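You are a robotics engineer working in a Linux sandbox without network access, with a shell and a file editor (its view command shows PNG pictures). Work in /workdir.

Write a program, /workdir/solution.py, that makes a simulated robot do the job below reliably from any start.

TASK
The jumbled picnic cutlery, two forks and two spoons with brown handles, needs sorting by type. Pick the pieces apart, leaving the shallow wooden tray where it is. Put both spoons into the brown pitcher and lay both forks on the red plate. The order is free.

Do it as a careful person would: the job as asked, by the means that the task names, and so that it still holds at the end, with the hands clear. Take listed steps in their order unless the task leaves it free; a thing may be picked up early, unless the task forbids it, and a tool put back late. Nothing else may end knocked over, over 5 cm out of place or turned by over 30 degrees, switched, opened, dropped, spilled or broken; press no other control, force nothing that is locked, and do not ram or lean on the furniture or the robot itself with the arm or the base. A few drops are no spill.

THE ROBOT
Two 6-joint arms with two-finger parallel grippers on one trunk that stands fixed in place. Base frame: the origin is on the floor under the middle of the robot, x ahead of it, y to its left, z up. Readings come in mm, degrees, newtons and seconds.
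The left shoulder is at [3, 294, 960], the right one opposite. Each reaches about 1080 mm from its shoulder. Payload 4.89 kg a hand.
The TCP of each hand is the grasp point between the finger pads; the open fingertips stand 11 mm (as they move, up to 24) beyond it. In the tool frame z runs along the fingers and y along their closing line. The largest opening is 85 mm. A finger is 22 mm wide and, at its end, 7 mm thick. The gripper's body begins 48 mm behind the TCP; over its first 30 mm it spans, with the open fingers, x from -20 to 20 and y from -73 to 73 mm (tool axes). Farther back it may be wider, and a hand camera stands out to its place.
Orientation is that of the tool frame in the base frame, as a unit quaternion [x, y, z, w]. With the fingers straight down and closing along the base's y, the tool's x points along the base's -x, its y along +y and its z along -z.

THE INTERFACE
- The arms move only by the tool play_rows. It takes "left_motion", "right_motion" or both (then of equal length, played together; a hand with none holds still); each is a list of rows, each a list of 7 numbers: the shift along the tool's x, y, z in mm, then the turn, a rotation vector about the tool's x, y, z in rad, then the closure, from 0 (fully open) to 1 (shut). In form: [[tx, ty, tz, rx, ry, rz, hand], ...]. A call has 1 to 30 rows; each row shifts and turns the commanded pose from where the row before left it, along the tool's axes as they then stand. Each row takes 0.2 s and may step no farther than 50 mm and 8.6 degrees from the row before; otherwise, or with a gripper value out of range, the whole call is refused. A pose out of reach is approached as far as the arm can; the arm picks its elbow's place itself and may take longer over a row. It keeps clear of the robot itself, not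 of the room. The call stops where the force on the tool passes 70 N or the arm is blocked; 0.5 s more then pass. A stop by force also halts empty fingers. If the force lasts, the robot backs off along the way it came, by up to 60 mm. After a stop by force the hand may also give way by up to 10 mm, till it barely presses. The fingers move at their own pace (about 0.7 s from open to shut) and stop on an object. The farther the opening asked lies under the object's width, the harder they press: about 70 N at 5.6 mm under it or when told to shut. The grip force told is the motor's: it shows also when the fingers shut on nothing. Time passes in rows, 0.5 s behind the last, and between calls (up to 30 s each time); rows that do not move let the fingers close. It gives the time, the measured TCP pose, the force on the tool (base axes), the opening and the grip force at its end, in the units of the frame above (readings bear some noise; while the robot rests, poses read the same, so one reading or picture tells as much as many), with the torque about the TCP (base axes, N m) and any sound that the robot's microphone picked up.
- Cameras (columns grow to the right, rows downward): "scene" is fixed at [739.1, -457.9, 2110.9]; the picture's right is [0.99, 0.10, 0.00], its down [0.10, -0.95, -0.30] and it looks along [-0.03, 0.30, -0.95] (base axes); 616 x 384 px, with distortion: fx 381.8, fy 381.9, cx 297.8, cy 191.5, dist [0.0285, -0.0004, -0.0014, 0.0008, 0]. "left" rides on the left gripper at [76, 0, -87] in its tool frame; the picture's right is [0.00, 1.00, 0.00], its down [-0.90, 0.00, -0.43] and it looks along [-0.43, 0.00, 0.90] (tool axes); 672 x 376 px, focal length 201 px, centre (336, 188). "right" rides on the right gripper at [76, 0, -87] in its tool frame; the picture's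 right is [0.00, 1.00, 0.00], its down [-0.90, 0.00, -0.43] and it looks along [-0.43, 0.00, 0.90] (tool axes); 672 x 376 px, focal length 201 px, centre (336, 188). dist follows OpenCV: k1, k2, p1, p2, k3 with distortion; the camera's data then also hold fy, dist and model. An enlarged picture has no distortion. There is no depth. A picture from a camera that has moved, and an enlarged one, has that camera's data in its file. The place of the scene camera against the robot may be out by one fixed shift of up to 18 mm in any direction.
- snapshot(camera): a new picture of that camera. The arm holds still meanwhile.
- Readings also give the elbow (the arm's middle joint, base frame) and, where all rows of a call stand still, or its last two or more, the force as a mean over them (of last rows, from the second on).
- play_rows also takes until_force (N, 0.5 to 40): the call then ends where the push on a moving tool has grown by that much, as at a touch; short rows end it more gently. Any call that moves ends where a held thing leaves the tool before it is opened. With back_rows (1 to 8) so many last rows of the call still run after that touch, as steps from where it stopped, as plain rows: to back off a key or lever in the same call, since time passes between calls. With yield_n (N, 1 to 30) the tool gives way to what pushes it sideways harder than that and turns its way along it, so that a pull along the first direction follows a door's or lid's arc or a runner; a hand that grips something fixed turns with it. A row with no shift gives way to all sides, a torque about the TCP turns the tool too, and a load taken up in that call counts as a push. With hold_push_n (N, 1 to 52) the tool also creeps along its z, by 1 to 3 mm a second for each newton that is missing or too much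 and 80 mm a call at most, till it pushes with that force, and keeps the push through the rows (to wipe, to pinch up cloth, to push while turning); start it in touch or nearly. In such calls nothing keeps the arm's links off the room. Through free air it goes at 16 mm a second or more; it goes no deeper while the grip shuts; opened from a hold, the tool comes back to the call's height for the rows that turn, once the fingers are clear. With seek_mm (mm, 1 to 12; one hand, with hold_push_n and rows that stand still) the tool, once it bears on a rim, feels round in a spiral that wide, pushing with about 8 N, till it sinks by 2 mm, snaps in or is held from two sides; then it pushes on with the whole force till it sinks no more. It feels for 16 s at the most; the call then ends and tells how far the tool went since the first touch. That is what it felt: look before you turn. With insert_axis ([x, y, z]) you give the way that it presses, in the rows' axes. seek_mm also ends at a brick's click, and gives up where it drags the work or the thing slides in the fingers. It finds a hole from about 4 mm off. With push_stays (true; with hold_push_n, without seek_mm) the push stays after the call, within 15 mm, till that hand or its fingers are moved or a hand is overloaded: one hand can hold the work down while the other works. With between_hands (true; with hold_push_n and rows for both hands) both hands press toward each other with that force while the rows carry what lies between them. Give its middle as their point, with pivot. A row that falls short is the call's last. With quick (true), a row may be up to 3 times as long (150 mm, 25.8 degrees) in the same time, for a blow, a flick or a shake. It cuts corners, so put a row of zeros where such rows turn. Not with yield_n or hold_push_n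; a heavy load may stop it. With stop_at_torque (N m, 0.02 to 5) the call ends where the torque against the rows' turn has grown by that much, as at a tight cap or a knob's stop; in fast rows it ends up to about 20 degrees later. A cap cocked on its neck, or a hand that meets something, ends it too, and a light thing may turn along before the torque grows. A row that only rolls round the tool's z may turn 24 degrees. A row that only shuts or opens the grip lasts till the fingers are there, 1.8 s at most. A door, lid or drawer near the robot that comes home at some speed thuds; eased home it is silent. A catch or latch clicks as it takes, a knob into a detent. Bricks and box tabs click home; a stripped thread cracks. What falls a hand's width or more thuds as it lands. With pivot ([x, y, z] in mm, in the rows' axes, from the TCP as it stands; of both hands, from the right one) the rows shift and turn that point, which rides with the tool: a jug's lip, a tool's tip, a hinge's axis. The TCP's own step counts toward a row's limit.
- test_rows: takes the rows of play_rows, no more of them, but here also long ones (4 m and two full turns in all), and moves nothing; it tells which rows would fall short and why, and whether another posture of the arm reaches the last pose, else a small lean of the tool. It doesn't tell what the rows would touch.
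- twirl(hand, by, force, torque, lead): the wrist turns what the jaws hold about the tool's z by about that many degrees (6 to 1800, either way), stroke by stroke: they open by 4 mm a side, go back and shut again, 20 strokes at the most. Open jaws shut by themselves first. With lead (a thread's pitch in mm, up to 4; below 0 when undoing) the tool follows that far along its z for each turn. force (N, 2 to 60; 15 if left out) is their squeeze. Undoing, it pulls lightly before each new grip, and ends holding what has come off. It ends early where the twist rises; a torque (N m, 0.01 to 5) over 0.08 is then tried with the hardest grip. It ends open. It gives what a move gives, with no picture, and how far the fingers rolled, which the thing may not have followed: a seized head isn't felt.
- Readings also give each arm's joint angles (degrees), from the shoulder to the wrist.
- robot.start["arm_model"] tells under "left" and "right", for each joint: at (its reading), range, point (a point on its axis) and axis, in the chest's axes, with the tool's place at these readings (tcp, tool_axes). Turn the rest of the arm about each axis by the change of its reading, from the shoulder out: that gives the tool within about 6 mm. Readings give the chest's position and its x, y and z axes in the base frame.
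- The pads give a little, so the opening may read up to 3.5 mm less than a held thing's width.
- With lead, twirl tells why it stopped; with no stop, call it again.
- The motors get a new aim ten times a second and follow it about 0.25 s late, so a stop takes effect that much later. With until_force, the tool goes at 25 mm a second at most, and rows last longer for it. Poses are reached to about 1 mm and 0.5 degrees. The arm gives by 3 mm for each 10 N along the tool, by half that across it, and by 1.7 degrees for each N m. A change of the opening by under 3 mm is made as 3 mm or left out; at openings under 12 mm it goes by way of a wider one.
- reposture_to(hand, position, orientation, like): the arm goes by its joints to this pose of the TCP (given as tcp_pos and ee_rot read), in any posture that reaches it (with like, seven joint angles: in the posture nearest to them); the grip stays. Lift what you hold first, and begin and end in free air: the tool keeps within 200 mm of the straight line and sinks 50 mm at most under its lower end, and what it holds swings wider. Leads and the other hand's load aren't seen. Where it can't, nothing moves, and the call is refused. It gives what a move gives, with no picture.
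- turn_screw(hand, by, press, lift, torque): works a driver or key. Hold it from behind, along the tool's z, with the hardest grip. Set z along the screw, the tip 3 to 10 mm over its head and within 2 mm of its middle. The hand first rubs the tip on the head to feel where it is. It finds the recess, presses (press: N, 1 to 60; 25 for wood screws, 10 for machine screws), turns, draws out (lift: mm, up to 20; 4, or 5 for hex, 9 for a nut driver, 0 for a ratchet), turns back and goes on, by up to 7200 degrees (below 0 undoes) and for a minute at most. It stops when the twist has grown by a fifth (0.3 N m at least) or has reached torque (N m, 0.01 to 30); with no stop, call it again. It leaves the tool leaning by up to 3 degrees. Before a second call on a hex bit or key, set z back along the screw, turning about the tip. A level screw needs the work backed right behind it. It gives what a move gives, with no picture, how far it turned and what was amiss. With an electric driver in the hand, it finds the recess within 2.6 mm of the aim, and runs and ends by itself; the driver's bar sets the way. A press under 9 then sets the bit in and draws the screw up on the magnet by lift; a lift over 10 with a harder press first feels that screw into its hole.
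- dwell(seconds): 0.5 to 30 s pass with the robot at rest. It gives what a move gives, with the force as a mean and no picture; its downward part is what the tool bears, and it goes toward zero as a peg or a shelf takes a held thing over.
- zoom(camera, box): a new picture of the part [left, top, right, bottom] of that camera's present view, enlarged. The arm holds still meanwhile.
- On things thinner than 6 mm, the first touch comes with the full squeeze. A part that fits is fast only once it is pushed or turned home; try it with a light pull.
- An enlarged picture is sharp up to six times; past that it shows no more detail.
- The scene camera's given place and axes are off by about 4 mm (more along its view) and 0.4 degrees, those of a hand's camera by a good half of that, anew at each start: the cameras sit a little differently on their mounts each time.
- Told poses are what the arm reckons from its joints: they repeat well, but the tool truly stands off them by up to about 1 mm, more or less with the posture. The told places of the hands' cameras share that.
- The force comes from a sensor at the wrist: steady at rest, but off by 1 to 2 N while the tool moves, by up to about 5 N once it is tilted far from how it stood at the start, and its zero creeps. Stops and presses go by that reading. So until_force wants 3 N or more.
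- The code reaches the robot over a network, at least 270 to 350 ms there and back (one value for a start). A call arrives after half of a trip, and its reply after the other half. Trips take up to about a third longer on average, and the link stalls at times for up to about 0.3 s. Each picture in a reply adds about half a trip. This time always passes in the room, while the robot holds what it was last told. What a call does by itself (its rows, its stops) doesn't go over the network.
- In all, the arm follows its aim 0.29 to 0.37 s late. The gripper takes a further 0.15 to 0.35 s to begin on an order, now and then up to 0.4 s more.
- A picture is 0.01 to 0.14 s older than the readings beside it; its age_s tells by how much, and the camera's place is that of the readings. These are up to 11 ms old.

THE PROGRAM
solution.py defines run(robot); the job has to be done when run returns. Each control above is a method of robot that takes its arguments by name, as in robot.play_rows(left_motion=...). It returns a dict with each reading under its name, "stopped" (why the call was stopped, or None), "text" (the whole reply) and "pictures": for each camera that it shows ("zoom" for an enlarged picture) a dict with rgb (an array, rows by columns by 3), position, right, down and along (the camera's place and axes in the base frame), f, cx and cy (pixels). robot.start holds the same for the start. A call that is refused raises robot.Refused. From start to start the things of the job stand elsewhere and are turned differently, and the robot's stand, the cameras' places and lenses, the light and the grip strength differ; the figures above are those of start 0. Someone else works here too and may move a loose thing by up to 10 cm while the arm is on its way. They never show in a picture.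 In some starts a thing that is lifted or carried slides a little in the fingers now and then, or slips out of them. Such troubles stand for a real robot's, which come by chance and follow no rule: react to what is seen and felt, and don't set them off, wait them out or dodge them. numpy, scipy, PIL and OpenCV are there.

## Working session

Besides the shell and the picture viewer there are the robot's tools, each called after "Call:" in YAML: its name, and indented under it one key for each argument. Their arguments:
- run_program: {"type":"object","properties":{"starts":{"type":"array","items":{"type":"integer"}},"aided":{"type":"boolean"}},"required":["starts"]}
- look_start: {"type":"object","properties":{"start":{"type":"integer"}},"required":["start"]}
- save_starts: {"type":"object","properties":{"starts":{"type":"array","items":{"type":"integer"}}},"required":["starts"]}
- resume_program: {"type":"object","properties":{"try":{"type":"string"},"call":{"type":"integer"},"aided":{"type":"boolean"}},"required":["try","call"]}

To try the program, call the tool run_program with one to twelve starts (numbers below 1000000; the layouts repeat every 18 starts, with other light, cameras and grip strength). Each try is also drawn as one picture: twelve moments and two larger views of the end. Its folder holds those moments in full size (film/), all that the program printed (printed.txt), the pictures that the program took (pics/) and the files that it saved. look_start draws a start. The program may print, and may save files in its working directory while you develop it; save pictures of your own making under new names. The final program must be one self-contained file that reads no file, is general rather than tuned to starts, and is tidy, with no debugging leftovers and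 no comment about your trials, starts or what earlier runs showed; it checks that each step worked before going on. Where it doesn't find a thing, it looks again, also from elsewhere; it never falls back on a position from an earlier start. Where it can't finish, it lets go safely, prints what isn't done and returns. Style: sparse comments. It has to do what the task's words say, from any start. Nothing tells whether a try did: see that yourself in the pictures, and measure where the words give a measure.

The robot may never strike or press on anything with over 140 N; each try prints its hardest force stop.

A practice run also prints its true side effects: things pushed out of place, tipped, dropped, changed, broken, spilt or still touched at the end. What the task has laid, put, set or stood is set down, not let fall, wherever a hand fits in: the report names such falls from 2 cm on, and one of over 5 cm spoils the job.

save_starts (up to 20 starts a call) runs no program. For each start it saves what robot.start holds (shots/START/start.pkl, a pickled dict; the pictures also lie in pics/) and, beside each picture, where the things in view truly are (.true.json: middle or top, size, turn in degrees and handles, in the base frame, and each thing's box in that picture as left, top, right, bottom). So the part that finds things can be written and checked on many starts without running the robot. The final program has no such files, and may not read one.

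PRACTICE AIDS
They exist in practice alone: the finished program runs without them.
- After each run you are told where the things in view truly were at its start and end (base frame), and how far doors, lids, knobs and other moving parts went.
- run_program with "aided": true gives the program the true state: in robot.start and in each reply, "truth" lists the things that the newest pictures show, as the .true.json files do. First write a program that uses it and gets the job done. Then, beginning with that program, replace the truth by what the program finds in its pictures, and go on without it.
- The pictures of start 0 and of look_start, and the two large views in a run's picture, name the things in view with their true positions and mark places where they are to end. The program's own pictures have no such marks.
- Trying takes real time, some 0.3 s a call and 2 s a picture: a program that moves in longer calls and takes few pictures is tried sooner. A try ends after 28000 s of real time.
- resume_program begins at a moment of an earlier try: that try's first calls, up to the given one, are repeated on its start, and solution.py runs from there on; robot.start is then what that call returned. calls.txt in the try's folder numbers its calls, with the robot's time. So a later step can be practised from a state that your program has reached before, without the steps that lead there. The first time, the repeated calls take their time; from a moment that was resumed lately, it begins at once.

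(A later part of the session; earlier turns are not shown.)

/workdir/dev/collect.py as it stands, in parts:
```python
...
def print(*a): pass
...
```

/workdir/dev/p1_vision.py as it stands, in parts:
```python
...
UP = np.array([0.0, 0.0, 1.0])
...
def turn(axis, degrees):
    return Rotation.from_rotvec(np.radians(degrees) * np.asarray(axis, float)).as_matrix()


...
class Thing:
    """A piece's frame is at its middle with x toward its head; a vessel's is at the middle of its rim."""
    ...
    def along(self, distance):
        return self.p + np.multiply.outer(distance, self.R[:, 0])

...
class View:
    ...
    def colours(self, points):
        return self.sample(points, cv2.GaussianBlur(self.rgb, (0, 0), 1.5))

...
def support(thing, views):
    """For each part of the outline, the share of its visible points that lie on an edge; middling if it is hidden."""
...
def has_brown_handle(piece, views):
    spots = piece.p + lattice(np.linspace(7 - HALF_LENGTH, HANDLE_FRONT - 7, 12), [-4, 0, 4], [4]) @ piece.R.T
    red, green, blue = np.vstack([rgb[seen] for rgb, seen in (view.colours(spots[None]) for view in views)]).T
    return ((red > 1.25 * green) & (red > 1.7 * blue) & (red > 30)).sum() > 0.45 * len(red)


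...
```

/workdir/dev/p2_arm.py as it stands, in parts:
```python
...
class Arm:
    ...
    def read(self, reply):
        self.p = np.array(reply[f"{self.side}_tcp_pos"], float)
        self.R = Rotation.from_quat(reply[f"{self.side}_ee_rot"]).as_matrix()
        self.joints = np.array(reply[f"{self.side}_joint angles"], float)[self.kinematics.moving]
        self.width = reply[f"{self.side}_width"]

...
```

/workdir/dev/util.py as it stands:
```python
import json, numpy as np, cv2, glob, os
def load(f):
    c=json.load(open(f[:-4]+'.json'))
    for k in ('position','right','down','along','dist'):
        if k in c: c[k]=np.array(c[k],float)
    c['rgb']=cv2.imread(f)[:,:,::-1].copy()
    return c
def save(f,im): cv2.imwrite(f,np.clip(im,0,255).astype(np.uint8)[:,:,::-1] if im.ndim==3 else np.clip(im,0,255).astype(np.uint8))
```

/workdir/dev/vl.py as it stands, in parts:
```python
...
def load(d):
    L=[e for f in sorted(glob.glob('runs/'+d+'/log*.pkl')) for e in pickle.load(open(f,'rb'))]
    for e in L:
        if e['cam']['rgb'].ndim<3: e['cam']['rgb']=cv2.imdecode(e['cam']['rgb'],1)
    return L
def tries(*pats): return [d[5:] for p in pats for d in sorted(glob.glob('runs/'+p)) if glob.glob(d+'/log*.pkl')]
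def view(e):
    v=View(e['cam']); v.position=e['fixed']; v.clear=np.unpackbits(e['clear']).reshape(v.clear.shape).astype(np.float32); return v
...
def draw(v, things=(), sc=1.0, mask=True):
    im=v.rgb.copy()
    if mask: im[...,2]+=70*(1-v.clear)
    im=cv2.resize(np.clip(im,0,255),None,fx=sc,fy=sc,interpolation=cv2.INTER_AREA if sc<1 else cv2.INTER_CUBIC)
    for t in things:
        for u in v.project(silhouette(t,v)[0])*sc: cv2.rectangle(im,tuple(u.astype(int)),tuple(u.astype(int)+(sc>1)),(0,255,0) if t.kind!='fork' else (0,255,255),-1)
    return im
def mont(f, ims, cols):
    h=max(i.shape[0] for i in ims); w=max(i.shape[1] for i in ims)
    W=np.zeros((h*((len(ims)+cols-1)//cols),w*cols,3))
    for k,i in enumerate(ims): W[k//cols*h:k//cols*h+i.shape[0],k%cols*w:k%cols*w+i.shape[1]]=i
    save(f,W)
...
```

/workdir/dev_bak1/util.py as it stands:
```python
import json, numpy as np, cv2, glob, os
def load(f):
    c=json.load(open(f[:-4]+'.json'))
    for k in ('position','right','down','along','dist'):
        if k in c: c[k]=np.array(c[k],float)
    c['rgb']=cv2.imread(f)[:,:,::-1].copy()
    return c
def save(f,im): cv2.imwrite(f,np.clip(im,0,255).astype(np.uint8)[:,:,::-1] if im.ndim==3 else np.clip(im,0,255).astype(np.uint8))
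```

```bash
cd /workdir && grep -v '# pic' runs/016_start13/out.txt | grep -v -e find_vessel -e 'None$' -e '> inspect' | sed -n 8,85p | cut -c1-330
```

```text
  ~ follow {'until_force': 4} False off [-0.4  0.5 -0.1] F [0.2, 1.3, -1.4]
FAULT ('spoon', 'drop', 0.3)
= check_load left [37.5 -0.1 71.5] droop 39.8 s0.94 w18.0
> put_in_pitcher left t=43
  DROP at [ 800.   37. 1177.]
  !! put_in_pitcher Trouble('the spoon left the fingers')
> back_off t=51
  = find_pieces [spoon[790.3  39.4 930.1] h98.3 p-2.8 r4 s0.95 err[-1.  1.  2.]; fork[851.8  -3.7 910.5] h2.7 p-1.4 r-2 s0.85 err[-0.  1. -4.]; spoon[853.6  38.1 916.9] h11.1 p-1.2 r8 s0.81 err[-0.  1. -0.]; fork[848.   65.9 913.1] h2.3 p1.6 r7 s0.90 err[-1.  1. -1.]]
> drag spoon[790.3  39.4 930.1] h98.3 p-2.8 r4 s0.95 err[-1.  1.  2.] t=60
  > park left t=60
  = measure spoon[790.6  39.5 928.4] h98.1 p-2.8 r4 s0.96 err[-0.  1.  0.] last [ 97. 100.  94.  99.] counter 899.6
  ~ follow {'until_force': 3} True off [-0.3 -0.5  6.2] F [-1.0, 0.3, 2.1]
  = way_out [-11.  -9.   0.]
  ~ follow {'hold_push_n': 4} False off [ 0.6  1.8 -0.4] F [0.7, 1.8, 5.0]
  = find_pieces [spoon[780.3  32.  928.6] h98.2 p-1.4 r4 s0.93 err[-1.  1.  1.]; fork[852.6  -4.4 910.1] h2.8 p-1.2 r-1 s0.88 err[ 2.  1. -4.]; spoon[854.6  37.3 916. ] h11.1 p-1.1 r11 s0.84 err[ 1.  1. -1.]; fork[848.9  65.4 912.7] h2.4 p1.1 r6 s0.84 err[-0.  0. -1.]]
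> drag spoon[780.3  32.  928.6] h98.2 p-1.4 r4 s0.93 err[-1.  1.  1.] t=111
  = measure spoon[780.   32.2 930.1] h98.2 p-1.7 r4 s0.96 err[-1.  1.  2.] last [ 93. 100.  94.  98.] counter 899.3
  ~ follow {'until_force': 3} True off [ 0.3 -0.   3.4] F [-0.9, 0.1, 2.6]
  = way_out [14.  2.  0.]
  ~ follow {'hold_push_n': 4} False off [-0.5  0.5  0. ] F [-2.0, 0.5, 4.3]
  = find_pieces [spoon[793.6  34.4 929.1] h98.6 p-3.2 r4 s0.97 err[-0.  0.  1.]; fork[852.7  -3.8 911.5] h2.7 p-0.9 r-0 s0.88 err[ 1.  1. -3.]; fork[848.5  65.4 914.2] h2.2 p1.2 r6 s0.75 err[-0.  0.  0.]; spoon[853.7  37.6 918.4] h10.8 p-0.5 r11 s0.72 err[-0.  1.  1.]]
> drag spoon[793.6  34.4 929.1] h98.6 p-3.2 r4 s0.97 err[-0.  0.  1.] t=158
  = measure spoon[793.4  34.6 930.1] h98.3 p-1.9 r4 s0.96 err[-1.  1.  2.] last [ 98. 100.  94.  94.] counter 899.6
  ~ follow {'until_force': 3} True off [0.2 0.1 3.6] F [-0.4, 0.1, 1.8]
  = way_out [-14.  -2.   0.]
  ~ follow {'hold_push_n': 4} False off [-0.1 -0.2 -0.1] F [-0.1, 0.6, 3.5]
  = find_pieces [spoon[779.8  32.1 929.1] h98.2 p-0.8 r4 s0.97 err[-0.  1.  1.]; fork[852.7  -3.7 910.7] h2.6 p-0.9 r-2 s0.90 err[ 2.  1. -3.]; fork[849.8  65.5 912.1] h2.5 p0.9 r5 s0.77 err[ 1.  0. -2.]; spoon[853.5  37.  917.1] h10.2 p-1.1 r11 s0.79 err[-1.  1.  0.]]
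> drag spoon[779.8  32.1 929.1] h98.2 p-0.8 r4 s0.97 err[-0.  1.  1.] t=203
  = measure spoon[779.4  32.3 929.5] h98.3 p-2.1 r4 s0.96 err[-1.  1.  1.] last [ 97. 100.  95.  98.] counter 899.8
  ~ follow {'until_force': 3} True off [-0.5  0.2  4.3] F [-1.0, -0.6, 2.0]
  = way_out [14.  2.  0.]
  ~ follow {'hold_push_n': 4} False off [ 0.4  0.1 -0.1] F [-1.7, -0.3, 4.5]
  = find_pieces [spoon[792.8  33.5 934.2] h98.2 p-0.1 r3 s0.92 err[-1.  1.  6.]; fork[852.7  -3.6 910.9] h2.8 p-1.3 r-3 s0.92 err[ 1.  0. -3.]; spoon[854.7  37.4 917.1] h10.9 p-0.6 r11 s0.83 err[1. 1. 0.]; fork[848.5  64.9 913.6] h2.9 p0.4 r5 s0.92 err[-1. -0. -0.]]
> drag spoon[792.8  33.5 934.2] h98.2 p-0.1 r3 s0.92 err[-1.  1.  6.] t=250
  = measure spoon[793.2  34.2 929.7] h98.5 p-1.9 r4 s0.97 err[-1.  1.  2.] last [ 97. 100.  96.  98.] counter 899.6
  ~ follow {'until_force': 3} True off [-0.   0.3  4.3] F [-1.0, -0.1, 2.1]
  = way_out [-14.  -2.   0.]
  ~ follow {'hold_push_n': 4} False off [ 0.4  0.5 -0.3] F [0.4, 0.8, 5.3]
  = find_pieces [spoon[780.4  32.4 928.4] h98.3 p-2.9 r5 s0.97 err[-1.  0.  0.]; fork[851.9  -3.5 911.4] h2.8 p-1.1 r-3 s0.91 err[ 1.  1. -3.]; spoon[854.3  37.4 917.1] h10.8 p-0.8 r11 s0.87 err[0. 1. 0.]; fork[848.1  65.1 914.5] h2.4 p1.2 r8 s0.86 err[-1.  0.  1.]]
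> drag spoon[780.4  32.4 928.4] h98.3 p-2.9 r5 s0.97 err[-1.  0.  0.] t=296
  = measure spoon[779.9  32.6 928.8] h98.2 p-2.4 r4 s0.96 err[-1.  1.  1.] last [ 97. 100.  94.  99.] counter 899.6
  ~ follow {'until_force': 3} True off [-0.1 -0.2  5.4] F [-1.2, 0.3, 1.3]
  = way_out [-14.  -2.   0.]
  ~ follow {'hold_push_n': 4} False off [-0.   1.  -0.2] F [0.5, 0.5, 4.9]
  = find_pieces [spoon[766.4  31.5 927.8] h98.1 p-1.4 r4 s0.91 err[-1.  1. -0.]; fork[850.9  -3.7 911.3] h3.2 p-1.1 r-1 s0.88 err[ 1.  0. -3.]; spoon[854.6  37.3 915.5] h10.9 p-1.4 r11 s0.83 err[ 1.  1. -2.]; fork[848.5  65.6 913.1] h1.6 p0.9 r2 s0.92 err[-1.  1. -1.]]
> drag spoon[766.4  31.5 927.8] h98.1 p-1.4 r4 s0.91 err[-1.  1. -0.] t=342
  = measure spoon[767.   31.7 930.1] h98.5 p-1.6 r-3 s0.97 err[-0.  1.  2.] last [ 99. 100.  96.  99.] counter 899.5
  ~ follow {'until_force': 3} True off [-0.1  0.2  3.4] F [-1.3, -0.1, 1.3]
  = way_out [-14.  -2.   0.]
  ~ follow {'hold_push_n': 4} False off [ 0.2  1.2 -0.1] F [1.1, 1.5, 4.4]
  = find_pieces [spoon[752.6  30.5 928.1] h98.3 p-1.6 r6 s0.97 err[-0.  1.  0.]; fork[849.9  -3.  911.3] h2.4 p-1.5 r-3 s0.91 err[ 1.  1. -3.]; fork[847.7  65.1 915.9] h2.1 p1.7 r8 s0.77 err[-1.  0.  2.]; spoon[854.1  37.2 917.8] h10.6 p-0.4 r11 s0.73 err[0. 1. 1.]]
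> drag spoon[752.6  30.5 928.1] h98.3 p-1.6 r6 s0.97 err[-0.  1.  0.] t=390
  = measure spoon[752.7  30.9 929.9] h98.6 p-1.7 r-2 s0.97 err[-0.  1.  2.] last [ 96. 100.  95.  99.] counter 899.5
  ~ follow {'until_force': 3} True off [ 0.3 -0.2  3.5] F [-0.8, 0.2, 1.2]
  = way_out [11.  9.  0.]
  ~ follow {'hold_push_n': 4} False off [-0.1 -0.2  0.3] F [-2.6, -1.2, 5.3]
  = find_pieces [spoon[763.1  39.3 929. ] h98.4 p-3.2 r4 s0.95 err[0. 0. 1.]; fork[850.7  -2.4 911.9] h2.4 p-0.8 r-3 s0.91 err[ 1.  1. -2.]; fork[848.3  65.3 914.1] h2.4 p0.8 r8 s0.76 err[-1.  0.  0.]; spoon[854.3  37.4 917.1] h10.6 p-0.8 r10 s0.73 err[0. 1. 0.]]
  = find_pieces [spoon[763.1  39.2 928.9] h98.3 p-3.2 r4 s0.95 err[0. 0. 1.]; fork[850.8  -2.4 911.6] h2.3 p-1.1 r-4 s0.93 err[ 1.  1. -2.]; fork[847.8  65.  916.2] h2.3 p2.0 r6 s0.76 err[-1. -0.  2.]; spoon[854.   37.1 917.3] h10.7 p-1.1 r10 s0.67 err[-0.  1.  0.]]
  = find_pieces [spoon[763.2  39.4 928.7] h98.4 p-3.5 r5 s0.95 err[0. 0. 1.]; fork[850.6  -2.4 912. ] h2.4 p-1.0 r-1 s0.90 err[ 1.  1. -2.]; fork[848.3  65.2 914.7] h2.3 p1.2 r3 s0.76 err[-1.  0.  1.]; spoon[854.3  37.4 917.5] h10.6 p-0.7 r10 s0.73 err[0. 1. 1.]]
  = find_pieces [spoon[763.3  39.2 928.9] h98.4 p-3.4 r5 s0.95 err[0. 0. 1.]; fork[850.7  -2.6 912.9] h2.5 p-0.3 r-1 s0.89 err[ 1.  0. -1.]; fork[848.9  65.3 913.8] h2.2 p1.2 r6 s0.77 err[-0.  0. -0.]; spoon[854.8  37.3 917. ] h10.6 p-0.7 r10 s0.73 err[ 1.  1. -0.]]
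  = find_pieces [spoon[762.8  39.4 930.2] h98.2 p-2.4 r4 s0.94 err[-0.  0.  2.]; fork[850.4  -2.2 911.9] h2.3 p-1.0 r-1 s0.90 err[ 0.  1. -2.]; spoon[854.1  37.4 917.5] h10.6 p-0.7 r9 s0.78 err[0. 1. 0.]; fork[847.4  65.6 915.2] h2.3 p1.6 r8 s0.90 err[-2.  1.  1.]]
  = find_pieces [spoon[763.1  39.2 929.8] h98.4 p-3.0 r5 s0.96 err[0. 0. 2.]; fork[850.   -2.6 913.7] h2.8 p-0.2 r-0 s0.91 err[-0.  0. -0.]; fork[847.5  65.1 916.3] h2.2 p1.8 r5 s0.77 err[-2.  0.  2.]; spoon[853.8  37.3 918.2] h10.6 p-0.5 r10 s0.73 err[-0.  1.  1.]]
  = find_pieces [spoon[763.2  39.4 929. ] h98.4 p-3.3 r4 s0.95 err[0. 0. 1.]; fork[850.3  -2.3 913.3] h2.4 p-0.4 r-1 s0.89 err[ 0.  1. -1.]; spoon[854.2  37.5 917.7] h10.6 p-0.7 r10 s0.79 err[0. 1. 1.]; fork[847.7  65.1 915.4] h1.9 p0.8 r2 s0.92 err[-1.  0.  1.]]
  = find_pieces [spoon[763.1  39.3 928.7] h98.4 p-3.0 r5 s0.95 err[0. 0. 1.]; fork[850.8  -2.8 912.1] h2.8 p-0.7 r-1 s0.90 err[ 1.  0. -2.]; spoon[854.2  37.3 917.4] h10.6 p-0.7 r9 s0.85 err[0. 1. 0.]; fork[848.5  65.2 914.2] h2.0 p1.1 r2 s0.92 err[-0.  0.  0.]]
  = find_pieces [spoon[763.3  39.5 928.2] h98.5 p-4.1 r6 s0.95 err[0. 0. 0.]; fork[850.1  -2.3 915. ] h2.5 p0.4 r-0 s0.88 err[0. 1. 1.]; fork[848.1  65.3 915.3] h2.2 p1.2 r6 s0.77 err[-1.  0.  1.]; spoon[852.4  36.6 919.5] h9.7 p-0.5 r11 s0.81 err[-2.  1.  3.]]
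= grasp_for_goal Grasp(left lean45 side0 p[784.  26. 937.] open23 room2.1)
> pick spoon[852.4  36.6 919.5] h9.7 p-0.5 r11 s0.81 err[-2.  1.  3.] Grasp(left lean45 side0 p[784.  26. 937.] open23 room2.1) t=507
  > park right t=507
  = measure spoon[852.3  36.7 920.6] h11.0 p0.7 r10 s0.89 err[-2.  1.  4.] last [86. 99. 97. 87.] counter 898.3
  ~ follow {'until_force': 4} False off [-0.2 -0.1  0.3] F [0.7, 1.2, -2.8]
FAULT ('spoon', 'drop', 0.3)
= check_load left [34.6  1.2 62.4] droop 43.8 s0.90 w18.8
> put_in_pitcher left t=547
  DROP at [ 804.   92. 1211.]
  !! put_in_pitcher Trouble('the spoon left the fingers')
> back_off t=562
  = find_pieces [spoon[798.1 190.8 904.4] h169.3 p-1.0 r5 s0.93 err[-1.  1.  0.]; fork[851.   -1.9 908.7] h2.4 p-2.0 r1 s0.89 err[ 1.  1. -5.]; fork[848.6  66.1 910.5] h2.1 p-1.7 r2 s0.88 err[-0.  2. -4.]]
= grasp_for_goal Grasp(right lean25 side0 p[823.  -3. 936.] open30 room32.1)
```

View /workdir/runs/016_start13/film.png

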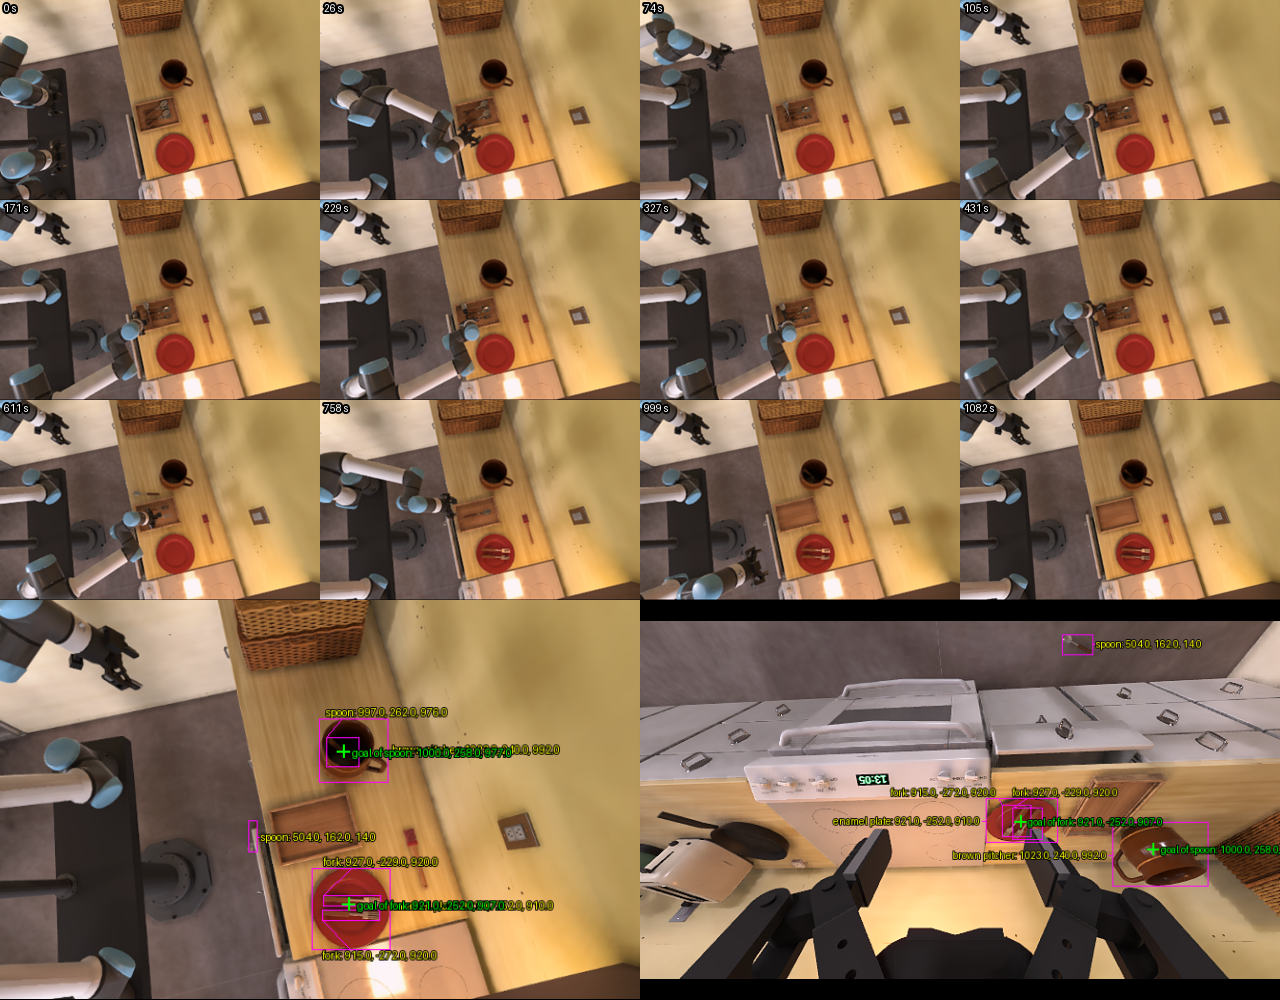

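```bash
cd /workdir && cat > dev/t46.py <<'E'
exec(open('dev/vl.py').read())
pat=re.compile(r'(spoon|fork)\[([^]]*)\] h([-0-9.]*) p([-0-9.]*) r([-0-9]*) s([0-9.]+)(?: err\[([^]]*)\])?')
real=[]; ims=[]
for d in tries('012*','013*','014*','016*'):
    L=load(d); last=0
    for line in open('runs/'+d+'/out.txt'):
        if '# pic' in line: last=int(line.split()[2])
        if '= find_pieces' in line and L[last]['tag']=='inspect':
            vs=[view(L[last-1]),view(L[last])]
            for m in pat.finditer(line):
                pc=Thing(m[1],np.array(m[2].split(),float),turn(UP,float(m[3]))@turn([0,1,0],float(m[4]))@turn([1,0,0],float(m[5])),float(m[6]))
                err=np.linalg.norm(np.array(m[7].split(),float)[:2]) if m[7] else 999
                if not has_brown_handle(pc,vs): continue
                def rg(a,b):
                    c=np.vstack([c[s] for c,s in (v.colours(pc.along(np.linspace(a,b,10))[None]) for v in vs)])+1
                    return np.median(c[:,0]/c[:,1]) if len(c) else np.nan
                f=np.r_[support(pc,vs),rg(-85,-15),rg(3,36)]; f=np.r_[f,f[-1]/f[-2]]
                if err<7: real.append(f)
                if err>=7 or pc.score<.7: print('REAL ' if err<7 else 'ghost',d,last,pc.kind,pc.score,round(err),pc.p.round(),f)
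                if (d,last) in (('012_start10',47),) and err>7 or d=='016_start17' and pc.score<.7 and len(ims)<3: ims.append(draw(vs[0],[pc],1,mask=False))
print(len(real)); print(np.nanpercentile(real,[0,1,5,50,95,99,100],axis=0)); mont('dev/x.png',ims,2)
E
python3 dev/t46.py
```

```text
ghost 012_start10 37 fork 0.6 209 [1055. -150.  897.] [0.73 0.57 0.68 0.56 1.66 1.52 0.92]
ghost 012_start10 47 fork 0.65 176 [1057. -149.  894.] [0.77 0.63 0.63 0.63 1.65 1.52 0.92]
ghost 013_start1 19 spoon 0.58 12 [984. 165. 912.] [0.45 0.44 0.92 0.18 1.3  1.37 1.05]
ghost 013_start1 41 spoon 0.56 13 [983. 165. 913.] [0.42 0.46 0.88 0.19 1.3  1.37 1.06]
ghost 013_start1 79 spoon 0.57 14 [982. 165. 914.] [0.46 0.38 0.9  0.17 1.3  1.37 1.06]
ghost 013_start1 83 spoon 0.59 18 [980. 162. 918.] [0.44 0.46 0.88 0.2  1.3  1.38 1.06]
ghost 013_start1 86 spoon 0.59 18 [979. 162. 920.] [0.45 0.51 0.87 0.26 1.3  1.37 1.05]
ghost 013_start1 93 spoon 0.74 13 [985. 162. 916.] [0.75 0.53 0.88 0.88 1.71 1.32 0.77]
ghost 013_start1 230 spoon 0.59 19 [978. 162. 920.] [0.45 0.45 0.86 0.28 1.29 1.37 1.06]
ghost 013_start1 275 spoon 0.6 19 [978. 161. 920.] [0.45 0.4  0.86 0.45 1.28 1.37 1.07]
ghost 013_start3 27 spoon 0.73 378 [ 783. -108.  904.] [0.4  0.64 0.62 0.56 1.85 1.48 0.8 ]
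ghost 013_start3 37 spoon 0.78 379 [ 782. -108.  906.] [0.37 0.65 0.65 0.62 1.87 1.51 0.8 ]
ghost 013_start6 12 fork 0.65 8 [ 754. -102.  911.] [0.42 0.85 0.77 0.57 1.52 1.29 0.85]
REAL  014_start0 3 fork 0.69 6 [ 815. -133.  926.] [0.73 0.69 0.66 0.6  1.72 1.31 0.76]
REAL  014_start0 8 spoon 0.69 3 [741. -12. 926.] [0.73 0.97 0.6  0.9  1.64 1.08 0.66]
REAL  014_start0 10 fork 0.66 1 [ 819. -135.  910.] [0.77 0.64 0.65 0.67 1.66 1.33 0.8 ]
REAL  014_start1 81 spoon 0.68 3 [999. 144. 912.] [0.64 0.86 0.66 0.71 1.64 1.22 0.75]
REAL  014_start1 150 spoon 0.61 2 [997. 144. 918.] [0.74 0.88 0.49 0.74 1.69 1.23 0.73]
REAL  014_start1 185 spoon 0.69 1 [998. 143. 916.] [0.63 0.84 0.64 0.83 1.64 1.22 0.74]
ghost 014_start1 191 fork 0.6 261 [1135. -111.  904.] [0.59 0.61 0.64 0.61 1.53 1.43 0.94]
ghost 016_start1 8 spoon 0.62 21 [827. 110. 911.] [0.9  0.78 0.68 0.94 1.7  1.25 0.73]
REAL  016_start1 10 fork 0.6 2 [825. 111. 914.] [0.87 0.73 0.26 0.67 1.68 1.21 0.72]
ghost 016_start1 27 spoon 0.62 27 [827. 116. 912.] [0.77 0.86 0.38 0.74 1.68 1.36 0.81]
ghost 016_start1 38 spoon 0.68 26 [826. 115. 913.] [0.79 0.8  0.35 0.79 1.69 1.34 0.79]
REAL  016_start13 42 spoon 0.67 1 [854.  37. 917.] [0.85 0.99 0.98 0.73 1.96 1.38 0.7 ]
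ghost 016_start13 86 fork 0.58 286 [842.  44. 932.] [0.7  0.93 0.35 0.58 1.87 1.57 0.84]
ghost 016_start13 182 fork 0.7 265 [1172. -129.  906.] [0.87 0.68 0.71 0.67 1.84 1.71 0.93]
ghost 016_start13 210 fork 0.7 261 [1168. -128.  911.] [0.86 0.68 0.8  0.64 1.85 1.71 0.92]
REAL  016_start17 8 fork 0.6 1 [900.  56. 903.] [0.78 0.5  0.78 0.42 1.75 1.34 0.77]
REAL  016_start17 77 fork 0.63 1 [ 935. -113.  897.] [0.87 0.77 0.62 0.57 1.92 1.43 0.74]
REAL  016_start17 79 fork 0.61 3 [ 933. -114.  898.] [0.79 0.85 0.69 0.52 1.95 1.43 0.73]
REAL  016_start17 89 fork 0.64 3 [ 932. -111.  905.] [0.83 0.85 0.63 0.55 1.98 1.38 0.7 ]
REAL  016_start17 198 fork 0.63 0 [ 935. -112.  895.] [0.88 0.71 0.64 0.57 1.91 1.48 0.77]
ghost 016_start5 12 spoon 0.57 9 [787.  -9. 892.] [0.83 0.67 0.3  0.73 1.5  1.18 0.79]
ghost 016_start8 8 spoon 0.71 31 [803.  43. 911.] [0.81 0.68 0.3  0.7  1.82 1.36 0.75]
ghost 016_start8 13 spoon 0.69 29 [804.  43. 906.] [0.84 0.77 0.28 0.63 1.79 1.32 0.74]
REAL  016_start9 21 spoon 0.67 3 [750.   6. 896.] [0.88 0.73 0.76 0.51 1.72 1.34 0.78]
804
[[0.47 0.42 0.26 0.42 1.47 1.08 0.61]
 [0.59 0.54 0.6  0.49 1.49 1.09 0.63]
 [0.71 0.72 0.68 0.59 1.54 1.13 0.65]
 [0.86 0.97 0.95 0.86 1.75 1.25 0.71]
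 [0.98 1.   0.99 0.96 1.99 1.39 0.77]
 [0.99 1.   1.   0.98 2.1  1.43 0.81]
 [0.99 1.   1.   0.99 2.22 1.55 0.91]]
```

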